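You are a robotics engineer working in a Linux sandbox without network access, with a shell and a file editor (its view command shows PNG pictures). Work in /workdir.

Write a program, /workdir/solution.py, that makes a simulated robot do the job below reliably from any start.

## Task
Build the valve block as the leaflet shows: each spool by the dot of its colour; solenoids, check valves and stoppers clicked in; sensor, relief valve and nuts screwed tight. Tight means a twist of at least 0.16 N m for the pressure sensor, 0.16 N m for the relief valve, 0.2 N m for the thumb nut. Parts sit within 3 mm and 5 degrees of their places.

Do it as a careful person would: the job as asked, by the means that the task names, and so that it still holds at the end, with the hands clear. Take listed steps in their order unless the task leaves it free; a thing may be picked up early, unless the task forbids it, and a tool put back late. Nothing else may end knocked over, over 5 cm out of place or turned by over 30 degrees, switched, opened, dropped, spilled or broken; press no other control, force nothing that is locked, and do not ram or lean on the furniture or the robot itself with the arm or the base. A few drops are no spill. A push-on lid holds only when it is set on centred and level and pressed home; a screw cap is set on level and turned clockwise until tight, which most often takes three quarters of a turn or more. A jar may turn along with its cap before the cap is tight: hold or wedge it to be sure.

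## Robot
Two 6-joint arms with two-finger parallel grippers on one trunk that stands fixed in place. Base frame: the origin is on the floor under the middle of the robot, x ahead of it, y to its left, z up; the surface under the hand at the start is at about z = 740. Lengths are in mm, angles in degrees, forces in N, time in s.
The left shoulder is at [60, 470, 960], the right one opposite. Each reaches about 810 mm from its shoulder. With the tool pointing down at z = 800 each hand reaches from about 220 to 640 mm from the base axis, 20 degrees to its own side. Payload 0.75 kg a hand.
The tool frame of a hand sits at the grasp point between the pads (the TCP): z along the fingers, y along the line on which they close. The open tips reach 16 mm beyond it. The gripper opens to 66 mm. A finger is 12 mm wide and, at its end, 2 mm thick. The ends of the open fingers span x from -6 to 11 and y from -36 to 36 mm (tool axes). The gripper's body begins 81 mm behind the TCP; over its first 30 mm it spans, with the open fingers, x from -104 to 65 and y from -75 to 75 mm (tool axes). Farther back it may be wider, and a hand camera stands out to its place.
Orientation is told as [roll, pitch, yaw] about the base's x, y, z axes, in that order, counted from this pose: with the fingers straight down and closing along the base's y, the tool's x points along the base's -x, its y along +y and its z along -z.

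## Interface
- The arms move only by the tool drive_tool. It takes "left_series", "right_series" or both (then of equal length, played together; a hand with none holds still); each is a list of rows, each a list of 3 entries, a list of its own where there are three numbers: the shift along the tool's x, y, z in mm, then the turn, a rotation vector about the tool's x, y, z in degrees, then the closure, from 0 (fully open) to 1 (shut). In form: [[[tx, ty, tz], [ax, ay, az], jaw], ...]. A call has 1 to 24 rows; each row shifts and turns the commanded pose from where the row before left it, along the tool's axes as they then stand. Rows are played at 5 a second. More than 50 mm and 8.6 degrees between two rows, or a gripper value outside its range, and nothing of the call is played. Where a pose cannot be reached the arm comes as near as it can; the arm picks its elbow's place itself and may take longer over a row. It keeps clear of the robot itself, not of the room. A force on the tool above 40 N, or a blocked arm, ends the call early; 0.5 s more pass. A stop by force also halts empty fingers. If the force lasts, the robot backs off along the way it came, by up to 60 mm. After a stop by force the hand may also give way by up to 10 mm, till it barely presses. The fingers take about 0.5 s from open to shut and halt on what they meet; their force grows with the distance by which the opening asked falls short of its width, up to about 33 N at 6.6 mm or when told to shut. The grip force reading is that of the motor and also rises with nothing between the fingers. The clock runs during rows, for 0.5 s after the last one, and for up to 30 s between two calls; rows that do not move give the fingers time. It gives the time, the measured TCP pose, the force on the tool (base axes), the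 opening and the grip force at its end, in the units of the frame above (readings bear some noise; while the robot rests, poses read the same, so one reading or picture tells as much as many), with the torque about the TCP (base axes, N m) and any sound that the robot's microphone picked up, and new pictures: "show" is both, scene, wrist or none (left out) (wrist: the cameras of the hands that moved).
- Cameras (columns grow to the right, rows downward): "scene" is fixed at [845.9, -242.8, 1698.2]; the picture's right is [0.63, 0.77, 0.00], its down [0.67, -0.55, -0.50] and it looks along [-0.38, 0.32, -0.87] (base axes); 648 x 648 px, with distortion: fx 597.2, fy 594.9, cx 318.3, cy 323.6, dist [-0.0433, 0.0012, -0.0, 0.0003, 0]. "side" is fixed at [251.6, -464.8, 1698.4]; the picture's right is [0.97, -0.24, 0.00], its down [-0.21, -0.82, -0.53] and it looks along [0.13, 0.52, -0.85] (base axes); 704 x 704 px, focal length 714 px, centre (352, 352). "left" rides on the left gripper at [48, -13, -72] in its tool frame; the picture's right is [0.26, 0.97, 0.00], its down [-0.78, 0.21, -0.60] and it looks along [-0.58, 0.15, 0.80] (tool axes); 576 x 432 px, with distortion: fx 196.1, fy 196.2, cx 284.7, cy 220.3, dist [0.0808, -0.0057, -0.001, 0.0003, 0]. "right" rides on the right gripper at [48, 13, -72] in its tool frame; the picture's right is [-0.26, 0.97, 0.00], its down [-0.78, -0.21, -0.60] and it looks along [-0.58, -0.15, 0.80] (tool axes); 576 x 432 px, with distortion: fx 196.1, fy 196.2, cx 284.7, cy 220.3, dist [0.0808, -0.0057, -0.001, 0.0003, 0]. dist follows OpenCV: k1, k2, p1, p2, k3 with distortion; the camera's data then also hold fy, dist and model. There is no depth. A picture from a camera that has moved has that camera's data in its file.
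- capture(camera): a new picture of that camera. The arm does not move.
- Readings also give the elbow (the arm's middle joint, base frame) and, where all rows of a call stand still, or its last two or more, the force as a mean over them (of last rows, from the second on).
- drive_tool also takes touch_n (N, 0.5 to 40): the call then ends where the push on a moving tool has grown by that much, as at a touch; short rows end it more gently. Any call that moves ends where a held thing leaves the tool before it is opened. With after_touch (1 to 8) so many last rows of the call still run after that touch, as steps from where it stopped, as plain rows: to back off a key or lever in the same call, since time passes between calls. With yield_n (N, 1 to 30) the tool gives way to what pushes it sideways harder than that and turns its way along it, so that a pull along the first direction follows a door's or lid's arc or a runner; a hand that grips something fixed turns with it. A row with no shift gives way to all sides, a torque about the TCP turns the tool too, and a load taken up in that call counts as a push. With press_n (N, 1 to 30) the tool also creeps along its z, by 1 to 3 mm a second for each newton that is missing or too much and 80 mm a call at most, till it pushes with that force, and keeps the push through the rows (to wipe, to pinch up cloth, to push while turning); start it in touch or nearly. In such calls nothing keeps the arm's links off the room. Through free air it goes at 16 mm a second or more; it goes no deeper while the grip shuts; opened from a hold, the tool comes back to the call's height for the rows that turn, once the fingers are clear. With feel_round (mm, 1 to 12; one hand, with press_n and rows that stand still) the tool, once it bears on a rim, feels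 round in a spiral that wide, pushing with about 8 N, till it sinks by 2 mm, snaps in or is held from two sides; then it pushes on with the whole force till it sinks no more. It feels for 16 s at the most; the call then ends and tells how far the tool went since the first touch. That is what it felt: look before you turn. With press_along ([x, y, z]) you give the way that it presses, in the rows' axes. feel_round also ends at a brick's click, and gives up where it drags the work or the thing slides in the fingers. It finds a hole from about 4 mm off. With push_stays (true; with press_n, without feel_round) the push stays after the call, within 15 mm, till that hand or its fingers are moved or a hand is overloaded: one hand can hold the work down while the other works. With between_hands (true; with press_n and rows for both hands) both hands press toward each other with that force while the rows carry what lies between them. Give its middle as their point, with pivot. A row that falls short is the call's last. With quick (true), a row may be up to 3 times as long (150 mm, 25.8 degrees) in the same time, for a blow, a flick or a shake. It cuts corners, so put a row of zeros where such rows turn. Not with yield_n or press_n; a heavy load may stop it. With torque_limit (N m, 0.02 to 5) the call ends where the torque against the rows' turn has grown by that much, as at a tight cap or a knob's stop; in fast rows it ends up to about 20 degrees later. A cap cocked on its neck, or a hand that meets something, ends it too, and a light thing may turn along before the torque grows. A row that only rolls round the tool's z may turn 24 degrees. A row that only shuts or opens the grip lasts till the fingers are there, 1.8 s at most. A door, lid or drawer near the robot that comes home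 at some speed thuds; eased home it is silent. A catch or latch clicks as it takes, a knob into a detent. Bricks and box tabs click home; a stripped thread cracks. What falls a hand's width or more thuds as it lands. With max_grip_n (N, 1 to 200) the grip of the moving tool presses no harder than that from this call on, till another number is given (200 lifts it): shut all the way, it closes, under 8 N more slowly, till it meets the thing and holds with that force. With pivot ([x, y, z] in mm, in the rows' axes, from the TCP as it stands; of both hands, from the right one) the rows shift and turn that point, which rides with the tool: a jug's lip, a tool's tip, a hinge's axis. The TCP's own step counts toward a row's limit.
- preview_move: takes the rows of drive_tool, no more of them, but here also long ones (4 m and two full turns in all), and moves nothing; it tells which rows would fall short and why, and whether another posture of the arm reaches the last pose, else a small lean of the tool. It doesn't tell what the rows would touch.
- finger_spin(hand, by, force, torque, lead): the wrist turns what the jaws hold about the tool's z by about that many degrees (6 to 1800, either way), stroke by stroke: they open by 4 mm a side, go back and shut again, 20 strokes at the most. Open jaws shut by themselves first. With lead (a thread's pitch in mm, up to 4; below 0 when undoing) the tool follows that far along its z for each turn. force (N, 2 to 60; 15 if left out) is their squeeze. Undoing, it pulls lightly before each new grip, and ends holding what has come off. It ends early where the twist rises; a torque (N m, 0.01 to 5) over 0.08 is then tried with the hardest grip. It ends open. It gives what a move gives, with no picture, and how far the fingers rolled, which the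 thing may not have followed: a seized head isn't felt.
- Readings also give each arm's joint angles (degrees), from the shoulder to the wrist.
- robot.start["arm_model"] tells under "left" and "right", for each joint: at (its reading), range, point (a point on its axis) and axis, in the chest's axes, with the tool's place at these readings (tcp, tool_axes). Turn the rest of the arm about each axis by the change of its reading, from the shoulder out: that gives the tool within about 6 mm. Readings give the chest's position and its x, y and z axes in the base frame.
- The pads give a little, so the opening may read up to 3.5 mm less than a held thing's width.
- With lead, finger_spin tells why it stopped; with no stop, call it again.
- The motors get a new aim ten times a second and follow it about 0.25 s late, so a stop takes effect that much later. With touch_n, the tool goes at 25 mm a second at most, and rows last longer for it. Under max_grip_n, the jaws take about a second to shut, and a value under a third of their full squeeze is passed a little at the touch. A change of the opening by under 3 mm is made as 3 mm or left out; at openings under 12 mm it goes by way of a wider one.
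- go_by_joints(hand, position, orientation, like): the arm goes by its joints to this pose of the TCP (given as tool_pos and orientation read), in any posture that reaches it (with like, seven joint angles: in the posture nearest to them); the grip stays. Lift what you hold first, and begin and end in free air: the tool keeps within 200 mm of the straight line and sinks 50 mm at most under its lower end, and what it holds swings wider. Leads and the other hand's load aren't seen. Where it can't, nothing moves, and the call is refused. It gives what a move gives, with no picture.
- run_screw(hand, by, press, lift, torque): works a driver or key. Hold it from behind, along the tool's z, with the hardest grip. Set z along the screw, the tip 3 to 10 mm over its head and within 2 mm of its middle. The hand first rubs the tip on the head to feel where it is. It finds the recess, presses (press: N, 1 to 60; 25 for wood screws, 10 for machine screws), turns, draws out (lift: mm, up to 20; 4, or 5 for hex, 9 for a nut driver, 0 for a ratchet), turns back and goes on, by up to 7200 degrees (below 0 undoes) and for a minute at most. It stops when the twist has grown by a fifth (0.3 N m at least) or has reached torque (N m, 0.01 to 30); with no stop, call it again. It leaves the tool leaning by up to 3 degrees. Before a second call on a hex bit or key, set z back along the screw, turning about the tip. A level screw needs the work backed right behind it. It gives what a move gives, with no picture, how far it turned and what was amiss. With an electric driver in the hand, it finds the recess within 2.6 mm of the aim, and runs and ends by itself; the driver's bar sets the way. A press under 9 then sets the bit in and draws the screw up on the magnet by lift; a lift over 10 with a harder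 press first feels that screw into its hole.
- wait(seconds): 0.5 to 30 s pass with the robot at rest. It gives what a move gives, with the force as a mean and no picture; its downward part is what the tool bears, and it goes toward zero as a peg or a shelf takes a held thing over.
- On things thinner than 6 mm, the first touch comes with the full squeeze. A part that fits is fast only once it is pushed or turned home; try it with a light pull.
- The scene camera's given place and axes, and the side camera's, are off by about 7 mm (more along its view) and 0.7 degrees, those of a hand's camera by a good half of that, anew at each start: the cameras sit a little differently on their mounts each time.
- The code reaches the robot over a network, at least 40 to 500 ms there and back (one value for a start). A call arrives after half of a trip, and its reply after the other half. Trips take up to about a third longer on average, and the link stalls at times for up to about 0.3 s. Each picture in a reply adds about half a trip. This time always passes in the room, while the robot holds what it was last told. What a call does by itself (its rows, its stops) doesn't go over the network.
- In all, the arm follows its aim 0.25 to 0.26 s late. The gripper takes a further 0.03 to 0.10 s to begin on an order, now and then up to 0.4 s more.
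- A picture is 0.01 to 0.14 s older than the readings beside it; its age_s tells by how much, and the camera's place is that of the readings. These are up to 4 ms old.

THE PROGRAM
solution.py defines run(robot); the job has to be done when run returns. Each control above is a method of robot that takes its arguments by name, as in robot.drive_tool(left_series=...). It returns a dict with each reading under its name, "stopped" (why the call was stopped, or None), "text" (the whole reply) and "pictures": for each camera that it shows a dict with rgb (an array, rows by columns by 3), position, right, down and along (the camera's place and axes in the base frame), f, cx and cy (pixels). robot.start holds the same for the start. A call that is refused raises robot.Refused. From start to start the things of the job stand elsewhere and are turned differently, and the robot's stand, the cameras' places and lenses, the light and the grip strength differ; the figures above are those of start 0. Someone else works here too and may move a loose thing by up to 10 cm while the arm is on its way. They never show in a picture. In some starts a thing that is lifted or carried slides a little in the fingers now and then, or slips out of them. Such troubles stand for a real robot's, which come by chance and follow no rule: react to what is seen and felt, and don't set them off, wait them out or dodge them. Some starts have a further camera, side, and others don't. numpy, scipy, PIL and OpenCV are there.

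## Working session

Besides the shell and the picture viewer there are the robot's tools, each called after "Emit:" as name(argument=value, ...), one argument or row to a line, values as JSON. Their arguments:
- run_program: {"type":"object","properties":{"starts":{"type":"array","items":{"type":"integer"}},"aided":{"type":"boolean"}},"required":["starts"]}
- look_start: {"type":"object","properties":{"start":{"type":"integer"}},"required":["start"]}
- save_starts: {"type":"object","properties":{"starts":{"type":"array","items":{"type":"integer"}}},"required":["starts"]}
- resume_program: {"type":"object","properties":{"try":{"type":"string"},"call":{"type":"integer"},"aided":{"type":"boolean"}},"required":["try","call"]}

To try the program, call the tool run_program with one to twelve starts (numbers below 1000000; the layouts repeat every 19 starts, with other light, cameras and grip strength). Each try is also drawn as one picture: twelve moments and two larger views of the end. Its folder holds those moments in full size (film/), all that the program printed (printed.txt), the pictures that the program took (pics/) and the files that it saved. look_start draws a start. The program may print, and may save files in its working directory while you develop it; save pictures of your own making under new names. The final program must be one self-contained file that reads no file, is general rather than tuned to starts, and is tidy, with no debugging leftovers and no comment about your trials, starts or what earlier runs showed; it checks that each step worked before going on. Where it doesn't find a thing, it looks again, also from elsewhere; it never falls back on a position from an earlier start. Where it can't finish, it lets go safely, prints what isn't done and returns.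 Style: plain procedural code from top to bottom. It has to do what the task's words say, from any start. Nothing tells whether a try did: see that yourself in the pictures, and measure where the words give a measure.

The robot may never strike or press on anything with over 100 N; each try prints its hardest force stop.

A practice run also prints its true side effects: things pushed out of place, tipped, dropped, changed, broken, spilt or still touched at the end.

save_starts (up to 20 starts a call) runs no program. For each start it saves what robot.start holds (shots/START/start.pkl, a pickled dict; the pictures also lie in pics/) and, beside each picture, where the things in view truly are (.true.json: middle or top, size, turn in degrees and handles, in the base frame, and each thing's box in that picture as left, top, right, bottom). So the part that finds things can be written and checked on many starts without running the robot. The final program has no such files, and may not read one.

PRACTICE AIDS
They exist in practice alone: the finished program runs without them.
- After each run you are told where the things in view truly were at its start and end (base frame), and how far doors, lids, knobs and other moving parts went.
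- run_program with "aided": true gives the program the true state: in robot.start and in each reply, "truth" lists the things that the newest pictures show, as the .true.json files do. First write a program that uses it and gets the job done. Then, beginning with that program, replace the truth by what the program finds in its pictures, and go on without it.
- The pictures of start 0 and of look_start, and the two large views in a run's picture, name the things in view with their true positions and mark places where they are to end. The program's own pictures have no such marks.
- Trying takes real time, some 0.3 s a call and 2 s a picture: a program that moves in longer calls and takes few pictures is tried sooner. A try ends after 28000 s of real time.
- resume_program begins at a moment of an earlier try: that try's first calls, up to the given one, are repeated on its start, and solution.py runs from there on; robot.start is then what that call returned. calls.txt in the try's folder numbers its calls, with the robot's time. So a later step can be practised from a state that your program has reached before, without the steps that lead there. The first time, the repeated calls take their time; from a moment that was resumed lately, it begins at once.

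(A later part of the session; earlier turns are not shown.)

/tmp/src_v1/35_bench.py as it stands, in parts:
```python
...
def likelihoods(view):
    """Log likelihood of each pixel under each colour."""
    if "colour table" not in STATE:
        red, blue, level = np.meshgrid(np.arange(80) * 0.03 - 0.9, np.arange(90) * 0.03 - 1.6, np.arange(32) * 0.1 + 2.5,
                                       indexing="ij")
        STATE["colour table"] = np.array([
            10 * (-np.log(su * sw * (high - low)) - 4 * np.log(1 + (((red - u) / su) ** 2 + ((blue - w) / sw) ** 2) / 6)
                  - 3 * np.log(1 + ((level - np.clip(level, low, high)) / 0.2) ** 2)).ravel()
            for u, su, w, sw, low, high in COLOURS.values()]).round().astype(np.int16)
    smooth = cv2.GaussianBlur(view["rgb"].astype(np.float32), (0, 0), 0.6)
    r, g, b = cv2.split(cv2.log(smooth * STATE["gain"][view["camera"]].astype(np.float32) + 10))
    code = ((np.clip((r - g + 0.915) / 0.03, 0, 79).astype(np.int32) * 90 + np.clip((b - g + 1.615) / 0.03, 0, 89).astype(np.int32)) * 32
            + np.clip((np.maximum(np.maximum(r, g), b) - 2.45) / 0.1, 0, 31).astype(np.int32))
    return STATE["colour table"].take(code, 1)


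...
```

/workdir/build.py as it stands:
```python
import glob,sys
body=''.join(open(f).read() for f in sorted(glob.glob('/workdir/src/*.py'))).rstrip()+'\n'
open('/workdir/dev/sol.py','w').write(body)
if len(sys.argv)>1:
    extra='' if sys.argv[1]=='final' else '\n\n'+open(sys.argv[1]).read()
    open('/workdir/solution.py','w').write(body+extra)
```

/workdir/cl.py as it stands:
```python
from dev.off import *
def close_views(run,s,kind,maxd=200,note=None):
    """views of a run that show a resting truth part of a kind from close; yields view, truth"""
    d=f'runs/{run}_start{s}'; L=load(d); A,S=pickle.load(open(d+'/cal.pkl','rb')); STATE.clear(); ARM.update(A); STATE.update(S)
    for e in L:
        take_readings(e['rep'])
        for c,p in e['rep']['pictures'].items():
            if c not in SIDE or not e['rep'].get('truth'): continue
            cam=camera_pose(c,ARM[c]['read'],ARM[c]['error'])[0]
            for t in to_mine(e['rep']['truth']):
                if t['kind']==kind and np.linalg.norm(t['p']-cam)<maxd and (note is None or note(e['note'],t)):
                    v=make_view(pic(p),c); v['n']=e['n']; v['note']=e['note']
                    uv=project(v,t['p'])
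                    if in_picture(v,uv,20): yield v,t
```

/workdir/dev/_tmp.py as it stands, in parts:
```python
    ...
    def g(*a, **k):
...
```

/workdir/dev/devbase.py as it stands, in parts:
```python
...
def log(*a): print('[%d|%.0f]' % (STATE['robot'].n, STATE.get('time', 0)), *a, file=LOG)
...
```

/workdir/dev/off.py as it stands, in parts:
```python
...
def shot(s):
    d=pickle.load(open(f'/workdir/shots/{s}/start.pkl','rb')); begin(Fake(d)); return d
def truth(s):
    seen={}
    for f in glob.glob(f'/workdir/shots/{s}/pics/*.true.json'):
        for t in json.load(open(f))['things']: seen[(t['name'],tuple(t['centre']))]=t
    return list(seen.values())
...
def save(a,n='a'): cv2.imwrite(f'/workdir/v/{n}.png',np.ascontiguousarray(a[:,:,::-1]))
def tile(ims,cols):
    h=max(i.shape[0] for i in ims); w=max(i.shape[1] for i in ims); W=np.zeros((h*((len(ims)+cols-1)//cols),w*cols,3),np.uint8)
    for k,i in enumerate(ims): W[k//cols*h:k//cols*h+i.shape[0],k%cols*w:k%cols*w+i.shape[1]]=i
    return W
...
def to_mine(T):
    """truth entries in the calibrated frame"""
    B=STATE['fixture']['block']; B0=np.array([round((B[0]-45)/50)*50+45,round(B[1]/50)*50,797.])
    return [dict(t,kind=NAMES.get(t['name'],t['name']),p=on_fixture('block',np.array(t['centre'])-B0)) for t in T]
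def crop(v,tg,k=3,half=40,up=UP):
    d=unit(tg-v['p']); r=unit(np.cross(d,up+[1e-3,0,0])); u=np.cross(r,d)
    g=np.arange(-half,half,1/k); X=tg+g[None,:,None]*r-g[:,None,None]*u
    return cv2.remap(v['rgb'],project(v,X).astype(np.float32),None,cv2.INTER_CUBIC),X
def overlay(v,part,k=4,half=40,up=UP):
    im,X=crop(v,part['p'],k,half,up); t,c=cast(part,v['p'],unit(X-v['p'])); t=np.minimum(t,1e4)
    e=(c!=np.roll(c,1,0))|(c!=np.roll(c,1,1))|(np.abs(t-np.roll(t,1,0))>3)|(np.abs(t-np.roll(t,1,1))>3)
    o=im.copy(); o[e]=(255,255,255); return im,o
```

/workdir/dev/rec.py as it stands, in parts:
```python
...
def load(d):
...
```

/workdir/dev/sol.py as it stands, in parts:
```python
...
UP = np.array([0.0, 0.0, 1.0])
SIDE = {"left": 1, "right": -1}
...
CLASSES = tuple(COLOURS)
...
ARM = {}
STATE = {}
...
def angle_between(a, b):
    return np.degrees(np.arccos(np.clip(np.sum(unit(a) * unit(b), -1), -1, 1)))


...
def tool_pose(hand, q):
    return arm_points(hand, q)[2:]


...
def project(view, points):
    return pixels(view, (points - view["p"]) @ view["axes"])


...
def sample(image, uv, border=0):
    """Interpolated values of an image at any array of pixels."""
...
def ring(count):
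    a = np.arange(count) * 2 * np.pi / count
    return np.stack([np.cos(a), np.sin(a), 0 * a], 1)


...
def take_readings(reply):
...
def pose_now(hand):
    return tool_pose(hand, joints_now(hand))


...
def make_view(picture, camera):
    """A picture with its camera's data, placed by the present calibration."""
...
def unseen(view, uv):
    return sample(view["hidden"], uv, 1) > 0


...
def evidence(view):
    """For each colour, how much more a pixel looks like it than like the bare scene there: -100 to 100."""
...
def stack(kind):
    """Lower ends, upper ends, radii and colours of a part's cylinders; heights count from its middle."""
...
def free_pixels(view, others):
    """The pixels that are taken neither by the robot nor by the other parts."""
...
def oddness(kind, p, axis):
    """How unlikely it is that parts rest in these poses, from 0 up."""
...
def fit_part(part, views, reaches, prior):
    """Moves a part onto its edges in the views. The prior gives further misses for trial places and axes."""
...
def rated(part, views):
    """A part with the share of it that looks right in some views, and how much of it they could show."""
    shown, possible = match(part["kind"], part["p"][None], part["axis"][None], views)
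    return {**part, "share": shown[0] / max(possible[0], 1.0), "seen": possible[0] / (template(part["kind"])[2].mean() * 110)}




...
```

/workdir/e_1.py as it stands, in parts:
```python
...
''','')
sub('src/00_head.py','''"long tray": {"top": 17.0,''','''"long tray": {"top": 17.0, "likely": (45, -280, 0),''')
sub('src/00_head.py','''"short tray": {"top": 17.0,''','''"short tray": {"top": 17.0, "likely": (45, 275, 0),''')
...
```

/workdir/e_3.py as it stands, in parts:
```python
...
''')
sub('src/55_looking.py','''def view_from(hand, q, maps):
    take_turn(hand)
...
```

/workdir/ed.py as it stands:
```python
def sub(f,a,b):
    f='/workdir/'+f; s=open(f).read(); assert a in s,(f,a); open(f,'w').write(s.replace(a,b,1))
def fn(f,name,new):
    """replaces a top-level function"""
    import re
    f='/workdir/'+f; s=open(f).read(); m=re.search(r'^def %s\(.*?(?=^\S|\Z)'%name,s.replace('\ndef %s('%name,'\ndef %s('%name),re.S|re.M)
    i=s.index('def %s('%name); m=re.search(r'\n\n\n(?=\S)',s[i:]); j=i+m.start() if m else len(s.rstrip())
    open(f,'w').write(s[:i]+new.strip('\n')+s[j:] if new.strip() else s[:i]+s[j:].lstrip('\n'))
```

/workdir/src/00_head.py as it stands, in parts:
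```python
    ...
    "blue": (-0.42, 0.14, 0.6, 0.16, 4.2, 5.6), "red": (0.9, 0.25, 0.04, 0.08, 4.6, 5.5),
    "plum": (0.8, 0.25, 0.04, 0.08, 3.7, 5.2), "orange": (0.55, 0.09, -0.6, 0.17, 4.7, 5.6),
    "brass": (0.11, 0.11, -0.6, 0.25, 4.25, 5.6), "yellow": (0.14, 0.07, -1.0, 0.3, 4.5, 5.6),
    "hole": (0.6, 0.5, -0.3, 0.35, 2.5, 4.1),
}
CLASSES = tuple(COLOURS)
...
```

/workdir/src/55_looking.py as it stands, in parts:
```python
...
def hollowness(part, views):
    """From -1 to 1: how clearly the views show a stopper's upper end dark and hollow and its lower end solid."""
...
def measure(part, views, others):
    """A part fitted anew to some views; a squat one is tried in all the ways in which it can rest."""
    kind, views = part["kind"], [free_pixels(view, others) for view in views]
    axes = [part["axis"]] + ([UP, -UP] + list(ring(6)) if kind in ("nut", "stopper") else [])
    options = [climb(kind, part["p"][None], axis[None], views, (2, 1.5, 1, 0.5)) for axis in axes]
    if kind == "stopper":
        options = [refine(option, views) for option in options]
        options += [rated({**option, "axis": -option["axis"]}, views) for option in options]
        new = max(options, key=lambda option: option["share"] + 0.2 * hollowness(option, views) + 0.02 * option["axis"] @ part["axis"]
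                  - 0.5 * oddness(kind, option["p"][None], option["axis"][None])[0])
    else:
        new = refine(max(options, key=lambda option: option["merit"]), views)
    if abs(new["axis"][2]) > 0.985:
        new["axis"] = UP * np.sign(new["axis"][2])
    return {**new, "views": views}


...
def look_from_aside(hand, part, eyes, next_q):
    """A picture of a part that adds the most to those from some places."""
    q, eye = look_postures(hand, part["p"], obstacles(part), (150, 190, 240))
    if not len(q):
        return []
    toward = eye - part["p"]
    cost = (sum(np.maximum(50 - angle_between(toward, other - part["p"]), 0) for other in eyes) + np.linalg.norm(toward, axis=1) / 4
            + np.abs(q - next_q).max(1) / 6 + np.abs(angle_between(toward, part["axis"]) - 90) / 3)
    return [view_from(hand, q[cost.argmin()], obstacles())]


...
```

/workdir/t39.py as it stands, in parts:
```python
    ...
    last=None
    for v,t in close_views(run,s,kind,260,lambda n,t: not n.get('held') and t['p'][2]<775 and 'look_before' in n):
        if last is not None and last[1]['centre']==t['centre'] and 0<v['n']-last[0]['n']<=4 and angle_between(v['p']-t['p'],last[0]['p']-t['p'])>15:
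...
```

```bash
cd /workdir && sed -i "s/ and 'look_before' in n//" t39.py && python3 t39.py stopper 021 0,6,13,12,16,2 v; python3 t39.py "check valve" 021 0,6,13,12,16,2
```

```text
0 34 0 tilt 90 yaw -88 sh 0.59 [ 1.5  -2.29 -0.59] h 0.85 0.43s
0 36 0 tilt 0 yaw 0 sh 0.55 [ 1.16  0.39 -0.24] h 0.92 0.26s
0 44 0 tilt 103 yaw 10 sh 0.57 [ 0.29  0.76 -0.45] h 0.78 0.29s
0 47 0 tilt 98 yaw -97 sh 0.53 [ 0.26 -0.93  0.49] h 0.85 0.23s
0 346 0 tilt 90 yaw -41 sh 0.53 [ 1.62 -1.05 -0.59] h 0.80 0.28s
0 586 0 tilt 0 yaw 0 sh 0.37 [-1.35  0.07  0.1 ] h 0.85 0.28s
0 630 0 tilt 90 yaw -65 sh 0.52 [ 1.22 -3.3  -0.65] h 0.87 0.28s
0 664 0 tilt 90 yaw -58 sh 0.52 [ 0.86 -2.58 -0.63] h 0.85 0.29s
0 679 0 tilt 121 yaw -51 sh 0.50 [ 0.97 -1.55  0.08] h 0.77 0.26s
0 680 0 tilt 90 yaw -43 sh 0.63 [ 1.52 -1.54 -0.57] h 0.84 0.25s
0 766 90 tilt 108 yaw -95 sh 0.48 [-1.78 -0.83  0.46] h 0.63 0.26s
0 769 90 tilt 161 yaw -74 sh 0.50 [-0.94 -1.9   2.27] h 0.91 0.25s
0 778 0 tilt 90 yaw 121 sh 0.50 [-2.27  1.63 -0.36] h 0.85 0.30s
0 782 90 tilt 90 yaw 91 sh 0.54 [ 0.54 -1.49  0.63] h 0.85 0.31s
0 792 90 tilt 90 yaw 91 sh 0.55 [-0.3  -0.42  0.47] h 0.53 0.30s
0 822 0 tilt 102 yaw -95 sh 0.56 [-0.76 -1.15  0.3 ] h 0.83 0.30s
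0 830 0 tilt 0 yaw 0 sh 0.51 [-0.86  0.05  0.37] h 0.90 0.27s
0 852 0 tilt 90 yaw 153 sh 0.46 [-3.98  1.62 -0.71] h 0.88 0.34s
0 865 90 tilt 90 yaw 92 sh 0.55 [-2.09  0.45  0.4 ] h 0.04 0.33s
0 868 90 tilt 90 yaw 90 sh 0.53 [-1.91  0.3   0.37] h 0.02 0.29s
6 594 0 tilt 0 yaw 0 sh 0.47 [-0.44 -0.78 -0.13] h 0.91 0.42s
6 596 0 tilt 0 yaw 0 sh 0.47 [-0.56  0.68  0.18] h 0.91 0.26s
6 606 0 tilt 0 yaw 0 sh 0.46 [ 0.55 -0.6  -0.17] h 0.90 0.29s
6 614 0 tilt 0 yaw 0 sh 0.51 [-0.77  1.44  0.08] h 0.91 0.31s
6 623 0 tilt 0 yaw 0 sh 0.48 [-0.38  1.16 -0.91] h 0.91 0.29s
6 650 0 tilt 0 yaw 0 sh 0.52 [-0.65 -0.24  0.27] h 0.90 0.31s
6 658 0 tilt 0 yaw 0 sh 0.44 [-1.08 -0.36 -0.11] h 0.90 0.32s
6 667 0 tilt 0 yaw 0 sh 0.48 [-0.28 -0.11  0.13] h 0.91 0.28s
6 676 0 tilt 0 yaw 0 sh 0.54 [-0.32  0.84  0.29] h 0.91 0.31s
6 686 0 tilt 0 yaw 0 sh 0.50 [-0.86 -1.03  0.15] h 0.90 0.30s
6 709 0 tilt 90 yaw -14 sh 0.55 [ 0.27 -1.64 -0.57] h 0.86 0.30s
6 711 0 tilt 90 yaw -13 sh 0.57 [ 0.64 -1.56 -0.68] h 0.92 0.26s
13 609 0 tilt 0 yaw 0 sh 0.51 [ 0.93 -1.73  0.53] h 0.84 0.42s
13 733 0 tilt 90 yaw 107 sh 0.45 [ 0.43  2.12 -0.14] h 0.83 0.31s
13 798 0 tilt 90 yaw 131 sh 0.46 [-1.29  1.2  -0.1 ] h 0.84 0.32s
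13 843 0 tilt 0 yaw 0 sh 0.44 [-0.71  0.62  0.77] h 0.91 0.32s
13 851 0 tilt 0 yaw 0 sh 0.42 [-0.47  0.49  2.47] h 0.91 0.31s
13 860 0 tilt 0 yaw 0 sh 0.47 [-0.63  1.67  0.98] h 0.91 0.34s
13 868 0 tilt 0 yaw 0 sh 0.46 [-1.66 -0.33  2.18] h 0.91 0.29s
13 885 0 tilt 0 yaw 0 sh 0.44 [ 1.52 -1.69  0.38] h 0.91 0.30s
13 887 0 tilt 0 yaw 0 sh 0.43 [ 1.63 -1.15  0.64] h 0.91 0.26s
13 895 0 tilt 0 yaw 0 sh 0.48 [ 1.81 -1.21  0.38] h 0.91 0.29s
12 483 0 tilt 90 yaw 116 sh 0.53 [-2.06  2.97 -1.23] h 0.85 0.43s
16 213 0 tilt 0 yaw 0 sh 0.48 [ 0.02 -0.09  0.08] h 0.77 0.40s
2 514 0 tilt 90 yaw 72 sh 0.50 [ 0.74 -4.21 -0.15] h 0.73 0.43s
2 516 0 tilt 0 yaw 0 sh 0.43 [ 1.54 -2.31  0.3 ] h 0.91 0.28s
2 651 0 tilt 90 yaw 123 sh 0.46 [-1.32  1.71 -0.07] h 0.64 0.34s
2 702 0 tilt 0 yaw 0 sh 0.36 [0.72 0.06 0.42] h 0.85 0.32s
48 share [0.36 0.44 0.5 ] tilt err [  0.    90.06 121.11] pos mean [-0.19 -0.37  0.15] sd [1.25 1.46 0.73]
0 631 80 tilt 76 yaw 55 sh 0.63 [ 0.44 -0.74  0.15]  0.07s
0 679 80 tilt 90 yaw 167 sh 0.63 [0.69 0.38 0.36]  0.12s
0 711 80 tilt 90 yaw 89 sh 0.57 [-1.9  -0.47  0.18]  0.11s
6 526 90 tilt 82 yaw 44 sh 0.47 [0.42 0.18 0.03]  0.11s
13 732 80 tilt 0 yaw 0 sh 0.33 [  3.02 -13.02  -8.31]  0.12s
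13 733 80 tilt 0 yaw 0 sh 0.23 [  3.95 -11.32  -8.46]  0.07s
13 741 80 tilt 0 yaw 0 sh 0.44 [ 2.29 -8.68 -9.34]  0.09s
13 767 80 tilt 22 yaw 90 sh 0.28 [  1.46 -13.84  -8.52]  0.10s
13 795 80 tilt 26 yaw 75 sh 0.25 [ -0.55 -14.99  -8.26]  0.11s
12 635 80 tilt 90 yaw 83 sh 0.61 [ 0.59 -0.95 -0.2 ]  0.09s
12 638 80 tilt 90 yaw 86 sh 0.58 [ 0.1  -0.82 -0.22]  0.07s
64 share [0.23 0.46 0.59] tilt err [ 0.47  9.93 80.  ] pos mean [ 0.53 -1.55 -0.62] sd [1.1  3.3  2.52]
```

```bash
cd /workdir && cat > t40.py <<'E'
from cl import *
out=[]
for s,ns in ((0,(34,36,630,680,782)),(6,(709,)),(13,(733,)),(2,(514,))):
    for v,t in close_views('021',s,'stopper',260,lambda n,t: not n.get('held') and t['p'][2]<775):
        if v['n'] in ns and not unseen(v,project(v,t['p']+ring(6)*8)).any() and (v['n'],) not in out and np.linalg.norm(v['p']-t['p'])<200:
            p=dict(kind='stopper',p=t['p'],axis=UP if t['tilt']<45 else np.array([0,1.,0]))
            im,o=overlay(v,p,4,16,UP); X=crop(v,p['p'],4,16,UP)[1]; uv=project(v,X); ev=evidence(v)
            e=[np.repeat((sample(ev[CLASSES.index(c)].astype(np.float32),uv)*1.27+128).astype(np.uint8)[...,None],3,2) for c in ('plum','hole')]
            out+=[im,o]+e; g=STATE['gain'][v['camera']]; print(s,v['n'],np.log(im[64+20,64]*g+10),np.log(im[64-25,64]*g+10))
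save(tile(out,8))
E
sed -i 's/ and (v\[.n.\],) not in out//' t40.py; python3 t40.py
```

```text
0 34 [4.63 3.74 3.77] [3.5 2.3 2.3]
0 36 [4.27 2.79 2.98] [3.72 2.3  2.4 ]
0 630 [4.62 3.61 3.66] [3.82 2.65 2.8 ]
0 680 [4.62 3.58 3.61] [4.84 4.   4.02]
0 782 [3.72 2.49 2.73] [4.95 4.04 4.08]
6 709 [4.53 3.46 3.52] [3.26 2.3  2.3 ]
2 514 [4.49 3.32 3.34] [4.05 2.47 2.4 ]
```

View /workdir/v/a.png

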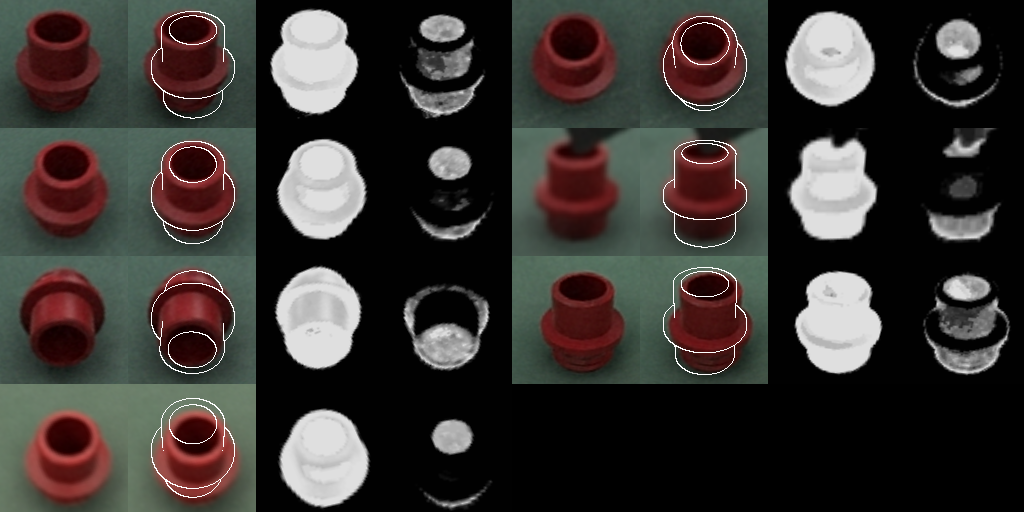

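```bash
cd /workdir && python3 - <<'E'
from ed import *
sub('src/00_head.py','''    "hole": (0.6, 0.5, -0.3, 0.35, 2.5, 4.1),
''','''    "hole": (0.6, 0.5, -0.3, 0.35, 2.5, 4.1), "dark plum": (1.05, 0.3, 0.04, 0.08, 3.0, 4.2),
''')
sub('src/35_bench.py','''COLOURS.values()]).round().astype(np.int16)
''','''COLOURS.values()]).round().astype(np.int16)
        STATE["colour table"][CLASSES.index("hole")] = STATE["colour table"][-2:].max(0)
''')
sub('src/00_head.py','0.04, 0.08, 3.7, 5.2)','0.04, 0.08, 4.0, 5.2)')
sub('src/55_looking.py','''        options += [rated({**option, "axis": -option["axis"]}, views) for option in options]
        new = max(options, key=lambda option: option["share"] + 0.2 * hollowness(option, views) + 0.02 * option["axis"] @ part["axis"]
                  - 0.5 * oddness(kind, option["p"][None], option["axis"][None])[0])
''','''        options += [rated({**option, "axis": -option["axis"]}, views) for option in options]
        new = max(options, key=lambda option: option["share"] * option["seen"] + 0.06 * hollowness(option, views)
                  + 0.02 * option["axis"] @ (part["axis"] + UP) - 0.5 * oddness(kind, option["p"][None], option["axis"][None])[0])
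''')
E
python3 build.py >/dev/null; python3 t39.py stopper 021 0,6,13,12,16,2 v | awk '{print}' | cut -c1-70
```

```text
0 34 0 tilt 0 yaw 0 sh 0.61 [1.42 0.57 0.02] h 0.91 0.48s
0 36 0 tilt 0 yaw 0 sh 0.60 [ 1.32  0.29 -0.09] h 0.92 0.28s
0 44 0 tilt 0 yaw 0 sh 0.59 [-0.73  0.5  -0.08] h 0.89 0.29s
0 47 0 tilt 10 yaw 101 sh 0.56 [0.43 0.59 1.  ] h 0.91 0.27s
0 346 0 tilt 0 yaw 0 sh 0.60 [ 0.5   0.11 -0.15] h 0.90 0.32s
0 586 0 tilt 0 yaw 0 sh 0.55 [-1.38  0.08  0.1 ] h 0.85 0.34s
0 630 0 tilt 0 yaw 0 sh 0.56 [ 0.09 -0.22 -0.15] h 0.81 0.29s
0 664 0 tilt 0 yaw 0 sh 0.52 [-0.62  0.49 -0.17] h 0.80 0.30s
0 679 0 tilt 11 yaw 85 sh 0.47 [-0.99  0.55  1.03] h 0.87 0.28s
0 680 0 tilt 90 yaw -43 sh 0.58 [ 1.5  -1.54 -0.57] h 0.84 0.25s
0 766 90 tilt 90 yaw -87 sh 0.56 [-1.28 -0.85  0.36] h 0.00 0.26s
0 769 90 tilt 90 yaw 91 sh 0.58 [-0.91 -0.75  0.3 ] h 0.00 0.27s
0 778 0 tilt 0 yaw 0 sh 0.54 [-1.22 -0.01 -0.1 ] h 0.90 0.36s
0 782 90 tilt 90 yaw 92 sh 0.59 [ 0.54 -1.5   0.61] h 0.85 0.35s
0 792 90 tilt 90 yaw 91 sh 0.60 [-0.31 -0.43  0.46] h 0.53 0.31s
0 822 0 tilt 0 yaw 0 sh 0.62 [-0.43  0.47  0.36] h 0.91 0.28s
0 830 0 tilt 0 yaw 0 sh 0.60 [-0.86  0.05  0.38] h 0.90 0.31s
0 852 0 tilt 0 yaw 0 sh 0.53 [-1.23  0.12 -0.03] h 0.90 0.38s
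0 865 90 tilt 90 yaw 91 sh 0.60 [-2.01  0.46  0.38] h 0.03 0.34s
0 868 90 tilt 90 yaw 90 sh 0.60 [-1.89  0.31  0.36] h 0.02 0.31s
6 594 0 tilt 0 yaw 0 sh 0.59 [-0.4  -0.91 -0.15] h 0.91 0.47s
6 596 0 tilt 0 yaw 0 sh 0.63 [-0.54  0.69  0.17] h 0.91 0.26s
6 606 0 tilt 0 yaw 0 sh 0.57 [ 0.43 -0.44 -0.18] h 0.90 0.32s
6 614 0 tilt 0 yaw 0 sh 0.60 [-0.79  1.55 -0.06] h 0.91 0.32s
6 623 0 tilt 10 yaw -66 sh 0.58 [-0.53  1.52 -1.7 ] h 0.91 0.33s
6 650 0 tilt 0 yaw 0 sh 0.61 [-0.5  -0.13  0.1 ] h 0.90 0.32s
6 658 0 tilt 0 yaw 0 sh 0.60 [-1.11 -0.37 -0.08] h 0.90 0.30s
6 667 0 tilt 0 yaw 0 sh 0.58 [-0.28 -0.12  0.09] h 0.91 0.30s
6 676 0 tilt 0 yaw 0 sh 0.63 [-0.37  0.87  0.28] h 0.91 0.35s
6 686 0 tilt 0 yaw 0 sh 0.58 [-1.01 -1.01  0.08] h 0.90 0.32s
6 709 0 tilt 0 yaw 0 sh 0.59 [-1.13 -1.42 -0.65] h 0.92 0.37s
6 711 0 tilt 0 yaw 0 sh 0.60 [-2.44 -0.99 -0.14] h 0.92 0.29s
13 609 0 tilt 0 yaw 0 sh 0.61 [ 0.95 -1.77  0.52] h 0.84 0.45s
13 733 0 tilt 180 yaw -180 sh 0.60 [ 1.06 -1.1   0.38] h -0.39 0.30s
13 798 0 tilt 0 yaw 0 sh 0.53 [ 0.03 -1.08  0.21] h 0.82 0.32s
13 843 0 tilt 0 yaw 0 sh 0.56 [-0.72  0.66  0.71] h 0.91 0.33s
13 851 0 tilt 0 yaw 0 sh 0.54 [-0.46  0.5   2.92] h 0.91 0.28s
13 860 0 tilt 0 yaw 0 sh 0.57 [-0.63  1.7   0.93] h 0.91 0.31s
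13 868 0 tilt 0 yaw 0 sh 0.57 [-1.64 -0.36  2.24] h 0.91 0.33s
13 885 0 tilt 0 yaw 0 sh 0.59 [ 1.53 -0.64 -1.49] h 0.91 0.28s
13 887 0 tilt 0 yaw 0 sh 0.60 [ 1.8  -1.23  0.64] h 0.91 0.27s
13 895 0 tilt 0 yaw 0 sh 0.61 [ 2.01 -1.38  0.35] h 0.91 0.28s
12 483 0 tilt 0 yaw 0 sh 0.62 [-0.92  0.2  -0.34] h 0.87 0.43s
16 213 0 tilt 0 yaw 0 sh 0.52 [-0.15 -0.8  -0.01] h 0.72 0.46s
2 514 0 tilt 0 yaw 0 sh 0.49 [ 2.27 -2.94  0.3 ] h 0.44 0.49s
2 516 0 tilt 0 yaw 0 sh 0.56 [ 1.82 -2.06  0.33] h 0.91 0.24s
2 651 0 tilt 0 yaw 0 sh 0.57 [ 0.51 -0.22  0.41] h 0.85 0.35s
2 702 0 tilt 0 yaw 0 sh 0.52 [0.7  0.03 0.41] h 0.85 0.37s
48 share [0.47 0.53 0.59] tilt err [  0.     3.07 180.  ] pos mean [-0
```

```bash
cd /workdir && python3 - <<'E'
from ed import *
sub('src/55_looking.py','0.06 * hollowness','0.1 * hollowness')
sub('src/55_looking.py','0.02 * option["axis"] @ (part["axis"] + UP)','0.025 * option["axis"] @ (part["axis"] + UP)')
sub('src/55_looking.py','''np.abs(angle_between(toward, part["axis"]) - 90) / 3)''','''np.abs(np.abs(angle_between(toward, part["axis"]) - 90) - 45 * (part["kind"] == "stopper")) / 3)''')
E
python3 build.py > /dev/null
cat > t41.py <<'E'
from cl import *
import sys
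def hold_fit(view,hand,held):
    P,A=tool_pose(hand,view['read'][hand]+ARM[hand]['error'][:6])
    part=dict(kind=held['kind'],p=P+A@held['p'],axis=A@held['axis']); free_pixels(view,[])
    def prior(p,axis):
        return np.column_stack([((p-part['p'])@A)*[0.3,1.5,0.3],np.degrees((axis-part['axis'])@A)*[0.16,1.0,0.16]])
    new=fit_part(part,[view],(4,3,2,1.5),prior)
    return rated(part,[view]),rated(new,[view]),A
out=[];R={}
for s in (0,13,6,2,12,16):
    d=f'runs/021_start{s}'; L=load(d); A,S=pickle.load(open(d+'/cal.pkl','rb')); STATE.clear(); ARM.update(A); STATE.update(S)
    for e in L:
        take_readings(e['rep']); h=e['note'].get('held')
        for c,p in e['rep']['pictures'].items():
            if c in SIDE and h and e['rep'].get('truth') and ARM[c]['width']>3:
                P,A=pose_now(c)
                if (A@h['axis'])[2]<0.98 or P[2]<820: continue
                T=[t for t in to_mine(e['rep']['truth']) if t['kind']==h['kind'] and np.linalg.norm(t['p']-P-A@h['p'])<20]
                if not T: continue
                v=make_view(pic(p),c); a,b,A=hold_fit(v,c,h); t=T[0]
                R.setdefault(h['kind'],[]).append((np.linalg.norm((a['p']-t['p'])[:2]),np.linalg.norm((b['p']-t['p'])[:2]),abs(a['p'][2]-t['p'][2]),abs(b['p'][2]-t['p'][2]),abs(angle_between(a['axis'],UP)-t['tilt']),abs(angle_between(b['axis'],UP)-t['tilt']),a['share'],b['share'],b['seen']))
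                if h['kind']==sys.argv[1] and len(out)<30:
                    out+=[overlay(v,a,3,28,-A[:,0])[1],overlay(v,dict(b),3,28,-A[:,0])[1]]; print(s,e['n'],t['tilt'],(a['p']-t['p']),(b['p']-t['p']),'%.0f'%angle_between(b['axis'],UP))
for k,r in R.items(): r=np.array(r); print('%-12s'%k,len(r),'mean',r.mean(0),'p90',np.percentile(r[:,:6],90,axis=0))
save(tile(out,6))
E
python3 t41.py "check valve"
```

```text
0 526 8 [-1.23 -2.45  1.33] [-1.04 -1.7   1.05] 1
0 556 10 [-0.02  0.98  1.21] [-0.45  0.89 -1.04] 1
0 598 2 [0.26 0.58 2.09] [-1.09 -0.71  1.08] 0
0 637 4 [-0.55 -0.71  0.29] [-0.26 -1.12 -0.08] 1
0 688 5 [-0.6 -0.6  1.5] [-0.14 -0.78  1.06] 0
0 718 11 [-0.36 -0.61  2.23] [-0.33 -0.19  2.14] 11
0 749 7 [ 1.32 -0.5   3.  ] [ 0.47 -0.16  1.66] 8
13 542 2 [ 1.11 -1.   -0.23] [ 0.85 -1.25  0.4 ] 1
13 571 1 [ 1.94 -0.53 -0.31] [ 1.53 -0.24 -0.51] 1
13 597 3 [ 0.88 -0.05  0.68] [ 1.8  -1.18 -0.66] 3
13 629 1 [ 0.36  1.51 -0.36] [0.16 0.55 1.31] 2
13 656 2 [-0.12  1.37  0.25] [0.16 3.85 0.7 ] 5
13 682 2 [ 0.06  0.84 -0.58] [0.27 0.59 0.31] 1
13 709 1 [0.24 1.31 0.87] [0.02 2.35 1.49] 4
13 747 67 [ 6.12  6.19 -7.31] [ 4.58  4.65 -7.28] 3
red spool    27 mean [0.65 1.16 0.94 1.28 0.76 2.84 0.13 0.21 0.24] p90 [1.02 2.03 2.18 2.57 1.21 5.7 ]
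blue spool   29 mean [1.   1.14 0.91 1.41 0.73 3.35 0.16 0.24 0.28] p90 [1.81 2.44 2.27 2.97 0.8  8.58]
solenoid     28 mean [1.57 1.48 0.99 0.98 1.35 0.87 0.17 0.2  0.86] p90 [2.85 2.75 2.06 1.49 3.38 1.65]
nut          16 mean [0.95 1.46 1.09 0.9  0.42 1.86 0.59 0.67 0.86] p90 [1.95 2.65 2.17 1.93 0.73 3.65]
strainer     12 mean [0.68 0.85 0.56 0.98 0.39 1.74 0.35 0.39 0.49] p90 [0.88 1.36 1.18 1.58 0.64 3.98]
check valve  35 mean [1.54 1.78 1.42 1.44 7.85 6.85 0.42 0.45 0.5 ] p90 [2.5  3.17 2.24 2.54 9.91 7.81]
stopper      10 mean [2.68 0.97 1.66 0.96 4.19 3.87 0.5  0.62 0.48] p90 [ 6.    1.77  2.72  1.36 10.45  8.46]
```

View /workdir/v/a.png

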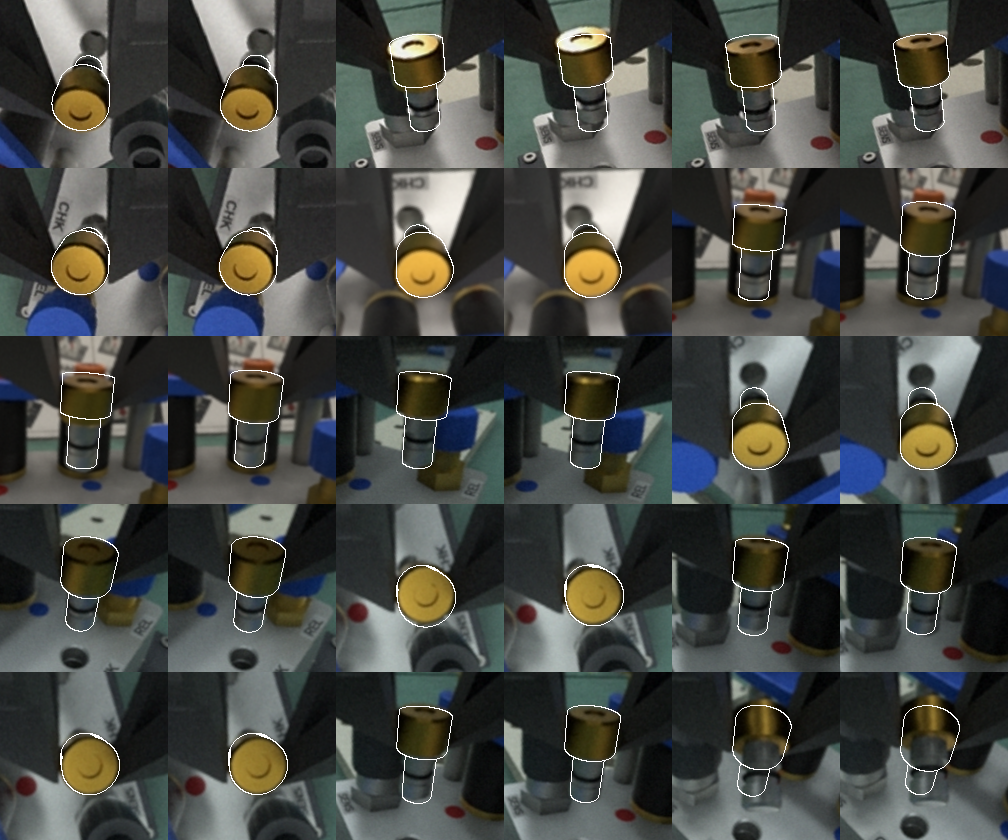

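```bash
cd /workdir && cat t28.py; cat > t42.py <<'E'
from dev.off import *
out=[]
for s,c in ((1,(600,32)),(3,(610,40)),(7,(611,-12)),(10,(330,-200))):
    d=shot(s); cam='side' if 'side' in d['pictures'] else 'scene'
    for cam in [k for k in ('scene','side') if k in d['pictures']][-1:]:
        v=make_view(d['pictures'][cam],cam); g=np.arange(-130,130,0.52); X=np.stack([c[0]-g[:,None]+0*g,c[1]-g[None]+0*g[:,None],np.full((len(g),len(g)),750.)],-1)
        out.append(cv2.remap(v['rgb'],project(v,X).astype(np.float32),None,cv2.INTER_CUBIC))
    print(s,[(t['name'],t['centre'],t['tilt'],t['yaw']) for t in truth(s) if np.hypot(t['centre'][0]-c[0],t['centre'][1]-c[1])<130])
save(tile(out,2))
E
python3 t42.py
```

```text
from dev.off import *
from t18 import prepare
for s,rel in ((1,[104,-18]),(3,[139,-124]),(7,[116,38])):
    V,L=prepare(s); STATE['loose']=[]; STATE['fitted']=[]; B=STATE['fixture']['block']; maps=obstacles()
    g=np.stack(np.meshgrid(np.arange(-70,71,7.),np.arange(20,62,2.5),np.arange(-180,180,12.)),-1).reshape(-1,3)
    A=tool_axes(g[:,0],-g[:,1])@about(2,g[:,2]); print(s,rel)
    for off in ([0,0],[-12,12],[12,-12],[12,12],[-12,-12],[20,0]):
      out=[]
      for op in (0,66):
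        best=None
        for z in range(4,50,3):
            tip=np.append(B[:2]+rel+off,740+z)
            for side in (1,-1)[:1+(op>0)]:
                P=tip-A@[3.5,side*(op/2+1),16]
                for h in SIDE:
                    q=posture(h,P,A); ok=np.nonzero(slack(h,q)>0)[0]
                    if len(ok):
                        c=arm_clearance(h,maps,q[ok],finger_points(op))
                        if (c>=0).any(): i=ok[c.argmax()]; best=(z,h[0],g[i].tolist(),int((c>=0).sum()))
            if best: break
        out.append(best)
      print('  ',off,out)
1 [('shift solenoid', [600.0, 32.0, 754.0], 90, -49.0)]
3 [('shift solenoid', [633.0, 129.0, 754.0], 90, -51.0), ('port stopper', [578.0, 32.0, 751.0], 0, -22.0), ('port stopper', [634.0, 26.0, 751.0], 0, -88.0)]
7 [('shift solenoid', [611.0, -12.0, 754.0], 90, -48.0)]
10 [('oil strainer', [348.0, -210.0, 759.0], 60, 89.0), ('retaining strap', [320.0, -200.0, 758.0], 0, -90.0)]
```

View /workdir/v/a.png

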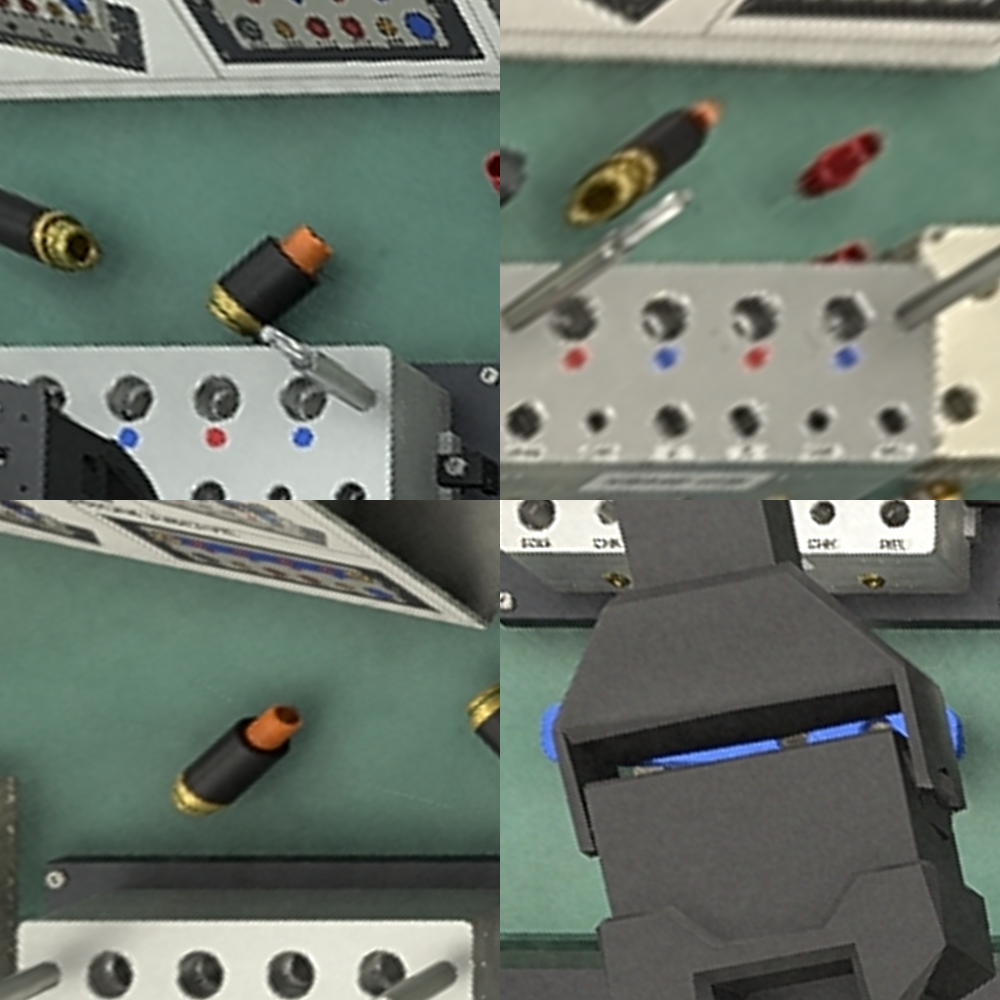

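```bash
cd /workdir && sed -n 1,30p t18.py; cat t25.py; python3 t28.py
```

```text
from dev.off import *
def ax(yaw,tilt): return about(2,yaw)@about(1,tilt)@UP
def prepare(s):
    V,L=session(f'runs/006_start{s}'); V=V[4:]; STATE['gain']={}; STATE['stirred']=[]
    if s==7: STATE['fixture']['short tray'][:3]=on_fixture('block',[45,275,-40])
    balance_colours(V); find_bench(V); return V,L
def detect(V):
    strap=find_parts(V,V,[],{'strap':1})
    strap=[refine(p,[free_pixels(v,[]) for v in p['views']]) for p in strap]
    if strap:
        STATE['rest']=np.append(strap[0]['p']-UP*4,STATE['fixture']['block'][3]); STATE['heights']=height_map()
        for v in V: v.pop('evidence',None)
    P=strap+find_parts(V,V,strap,{**COUNTS,'strap':0})
    return [refine(p,[free_pixels(v,[o for o in P if o is not p]) for v in p['views']]) for p in P]
if __name__=='__main__':
  for s in map(int,sys.argv[1:]):
    t0=time.time(); V,L=prepare(s); t1=time.time(); P=detect(V); t2=time.time()
    B=STATE['fixture']['block']; print('START',s,'bench',STATE['bench'][0]-B[:2],STATE['bench'][1]-B[:2],'leaflet',STATE['leaflet']-[B[0],B[1],0],'t %.1f %.1f'%(t1-t0,t2-t1),len(P))
    T=to_mine(truth_parts(L)); out=[]
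    for p in P:
        c=[t for t in T if t['kind']==p['kind'] and np.linalg.norm(t['p']-p['p'])<20]
        if c:
            t=c[0]; T=[x for x in T if x is not t]; a=angle_between(p['axis'],ax(t['yaw'],t['tilt'] if t['kind']!='strap' else 90)); a=min(a,180-a) if t['tilt']>40 and t['tilt']<140 or t['kind']=='strap' else a
            out.append('%s %.2f/%d %s %.0f'%(p['kind'][:6],p['share'],len(p['views']),(p['p']-t['p']).round().astype(int).tolist(),a))
        else: out.append('NEW %s %.2f/%d %s tilt %.0f'%(p['kind'],p['share'],len(p['views']),p['p'].round().tolist(),angle_between(p['axis'],UP)))
    print(' | '.join(out)); print('   missed',[(t['kind'],t['p'].round().tolist(),t['tilt']) for t in T])
    pickle.dump([{k:v for k,v in p.items() if k!='views'} for p in P],open(f'runs/006_start{s}/parts.pkl','wb'))
    save(tile([overlay(p['views'][0],p,3,40)[1] for p in P],6),f'p{s}')
from dev.off import *
from t18 import prepare
def order():
    return [('red spool',[(22,66),(22,-22)]),('blue spool',[(22,22),(22,-66)]),('solenoid',[(22,y) for y in BORE_Y]),('strap',[(22,0)]),('nut',[(22,96),(22,-96)]),('strainer',[(-28,90)]),('sensor',[(-28,90)]),('relief valve',[(-28,-90)]),('check valve',[(-28,54),(-28,-54)]),('stopper',[(-28,18),(-28,-18)])]
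IM=[]
def diag(s,parts,seats):
    for p in parts:
        maps=obstacles(p); B=STATE['fixture']['block']
        print(' FAIL',s,p['kind'],(p['p']-B[:3]*[1,1,0]).round(),p['axis'].round(2),'src',pick_costs(p,maps,3)[0].min(),'seat',[seat_costs(a,maps)[0].min() for a in seats])
        im=np.clip((obstacles()[...,0]-740)*2.5+40,0,255).astype(np.uint8); i,j=((p['p'][:2]-CORNER)/CELL).astype(int); im=np.pad(im,60)[i:i+120,j:j+120][::-1,::-1]
        im=cv2.resize(np.dstack([im]*3),None,fx=2,fy=2,interpolation=0); cv2.putText(im,'%d %s'%(s,p['kind']),(3,14),0,.5,(255,255,0)); IM.append(im)
def show(m):
    g=grasp(m['part']['kind'],m['grasp']); beta=np.degrees(np.arctan2(g['axis'][0],-g['axis'][2]))
    return '%s %s%s%s%s %.0f/%.0f%s'%(g['kind'][:4],m['hand'][0],'E' if g['axis'][1] else '%.0f'%beta,'' if g['usual'] else '*',str(m['slip']) if m['slip'].any() else '',m['pick cost'],m['cost'],'' if m['to seat'] else '>')
def do(m):
    STATE['loose']=[p for p in STATE['loose'] if p is not m['part']]
    (STATE['fitted'] if m['to seat'] else STATE['loose']).append(m['end'])
for s in map(int,sys.argv[1:]):
    V,L=prepare(s); P=pickle.load(open(f'runs/006_start{s}/parts.pkl','rb')); STATE['fitted']=[]
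    T=to_mine(truth_parts(L)); Q=[]
    for t in T:
        if t['kind'] not in COUNTS: continue
        c=[p for p in P if p['kind']==t['kind'] and np.linalg.norm(t['p']-p['p'])<20]
        if t['tilt']<3 and t['kind']!='strap': a=UP
        elif t['tilt']>177: a=-UP
        elif c: a=unit(c[0]['axis']*[1,1,abs(t['tilt']-90)>3 and t['kind']!='strap'])
        else: continue
        Q.append(dict(kind=t['kind'],p=c[0]['p']*[1,1,0]+UP*(t['centre'][2]+.3) if c else t['p'],axis=a))
    Q+=[p for p in P if p['kind'] in('sensor','relief valve') and not any(q['kind']==p['kind'] for q in Q) and p['p'][0]<800]
    STATE['loose']=Q
    st=[p for p in P if p['kind']=='strap'][0]; STATE['rest']=np.append(st['p']-UP*4,STATE['fixture']['block'][3]); STATE['heights']=height_map()
    out=[]; t0=time.time(); S={k:[seat(k,*a) for a in xy] for k,xy in order()}
    for p in list(Q):
        if p['p'][0]<STATE['fixture']['block'][0]+40: continue
        STATE['fitted']=sum(S.values(),[]); later=pick_costs(p,obstacles(p),3)[0].min(); STATE['fitted']=[]
        if later>8 and later>pick_costs(p,obstacles(p),3)[0].min()+2:
            m=plan_move(p,S[p['kind']],3,False)
            if np.isfinite(m['cost']): out.append('EARLY '+show(m)); do(m)
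    for kind,xy in order():
        seats=S[kind]
        for k in range(12):
            parts=[p for p in STATE['loose'] if p['kind']==kind]
            if not parts or not seats: break
            m=best_move(parts,seats)
            if not np.isfinite(m['cost']): diag(s,parts,seats); break
            if m['cost']>12: out.append(show(m))
            do(m); seats=[a for a in seats if a is not m['end']]
    print(s,STATE['fixture']['block'][:2].round(),'%.0fs'%(time.time()-t0),' | '.join(out))
if IM: save(tile(IM,6),'f'+sys.argv[1])
1 [104, -18]
   [0, 0] [(16, 'l', [-56.0, 35.0, -60.0], 1), (4, 'l', [-70.0, 47.5, -72.0], 1)]
   [-12, 12] [(10, 'l', [-63.0, 30.0, -60.0], 2), (4, 'l', [-63.0, 32.5, -48.0], 3)]
   [12, -12] [(25, 'l', [-56.0, 40.0, -60.0], 3), (10, 'l', [-63.0, 52.5, -72.0], 1)]
   [12, 12] [(16, 'l', [-56.0, 35.0, -60.0], 4), (4, 'l', [-70.0, 55.0, -84.0], 4)]
   [-12, -12] [(16, 'l', [-63.0, 35.0, -60.0], 1), (10, 'l', [-70.0, 42.5, -60.0], 2)]
   [20, 0] [(22, 'l', [-56.0, 42.5, -72.0], 2), (7, 'l', [-63.0, 55.0, -84.0], 1)]
3 [139, -124]
   [0, 0] [(22, 'l', [-49.0, 42.5, -72.0], 1), (4, 'l', [-56.0, 57.5, -84.0], 1)]
   [-12, 12] [(10, 'l', [-63.0, 42.5, -84.0], 1), (4, 'l', [-63.0, 50.0, -84.0], 5)]
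   [12, -12] [(28, 'l', [-49.0, 52.5, -72.0], 1), (10, 'l', [-42.0, 57.5, -60.0], 1)]
   [12, 12] [(10, 'l', [-56.0, 52.5, -84.0], 1), (4, 'l', [-35.0, 47.5, 24.0], 2)]
   [-12, -12] [(25, 'r', [35.0, 55.0, 36.0], 5), (4, 'l', [-56.0, 52.5, -72.0], 1)]
   [20, 0] [(19, 'l', [-49.0, 55.0, -84.0], 2), (7, 'l', [-42.0, 60.0, -84.0], 1)]
7 [116, 38]
   [0, 0] [(25, 'l', [-49.0, 42.5, -180.0], 2), (10, 'r', [63.0, 52.5, 72.0], 1)]
   [-12, 12] [(13, 'l', [-56.0, 37.5, 168.0], 1), (4, 'l', [-63.0, 55.0, -96.0], 1)]
   [12, -12] [(22, 'r', [56.0, 42.5, 72.0], 1), (10, 'r', [56.0, 50.0, 72.0], 2)]
   [12, 12] [(22, 'l', [-42.0, 45.0, -72.0], 1), (4, 'l', [-49.0, 57.5, -84.0], 1)]
   [-12, -12] [(19, 'r', [49.0, 32.5, 48.0], 2), (7, 'r', [56.0, 40.0, 60.0], 2)]
   [20, 0] [(28, 'l', [-49.0, 55.0, -84.0], 1), (22, 'r', [49.0, 52.5, 60.0], 3)]
```

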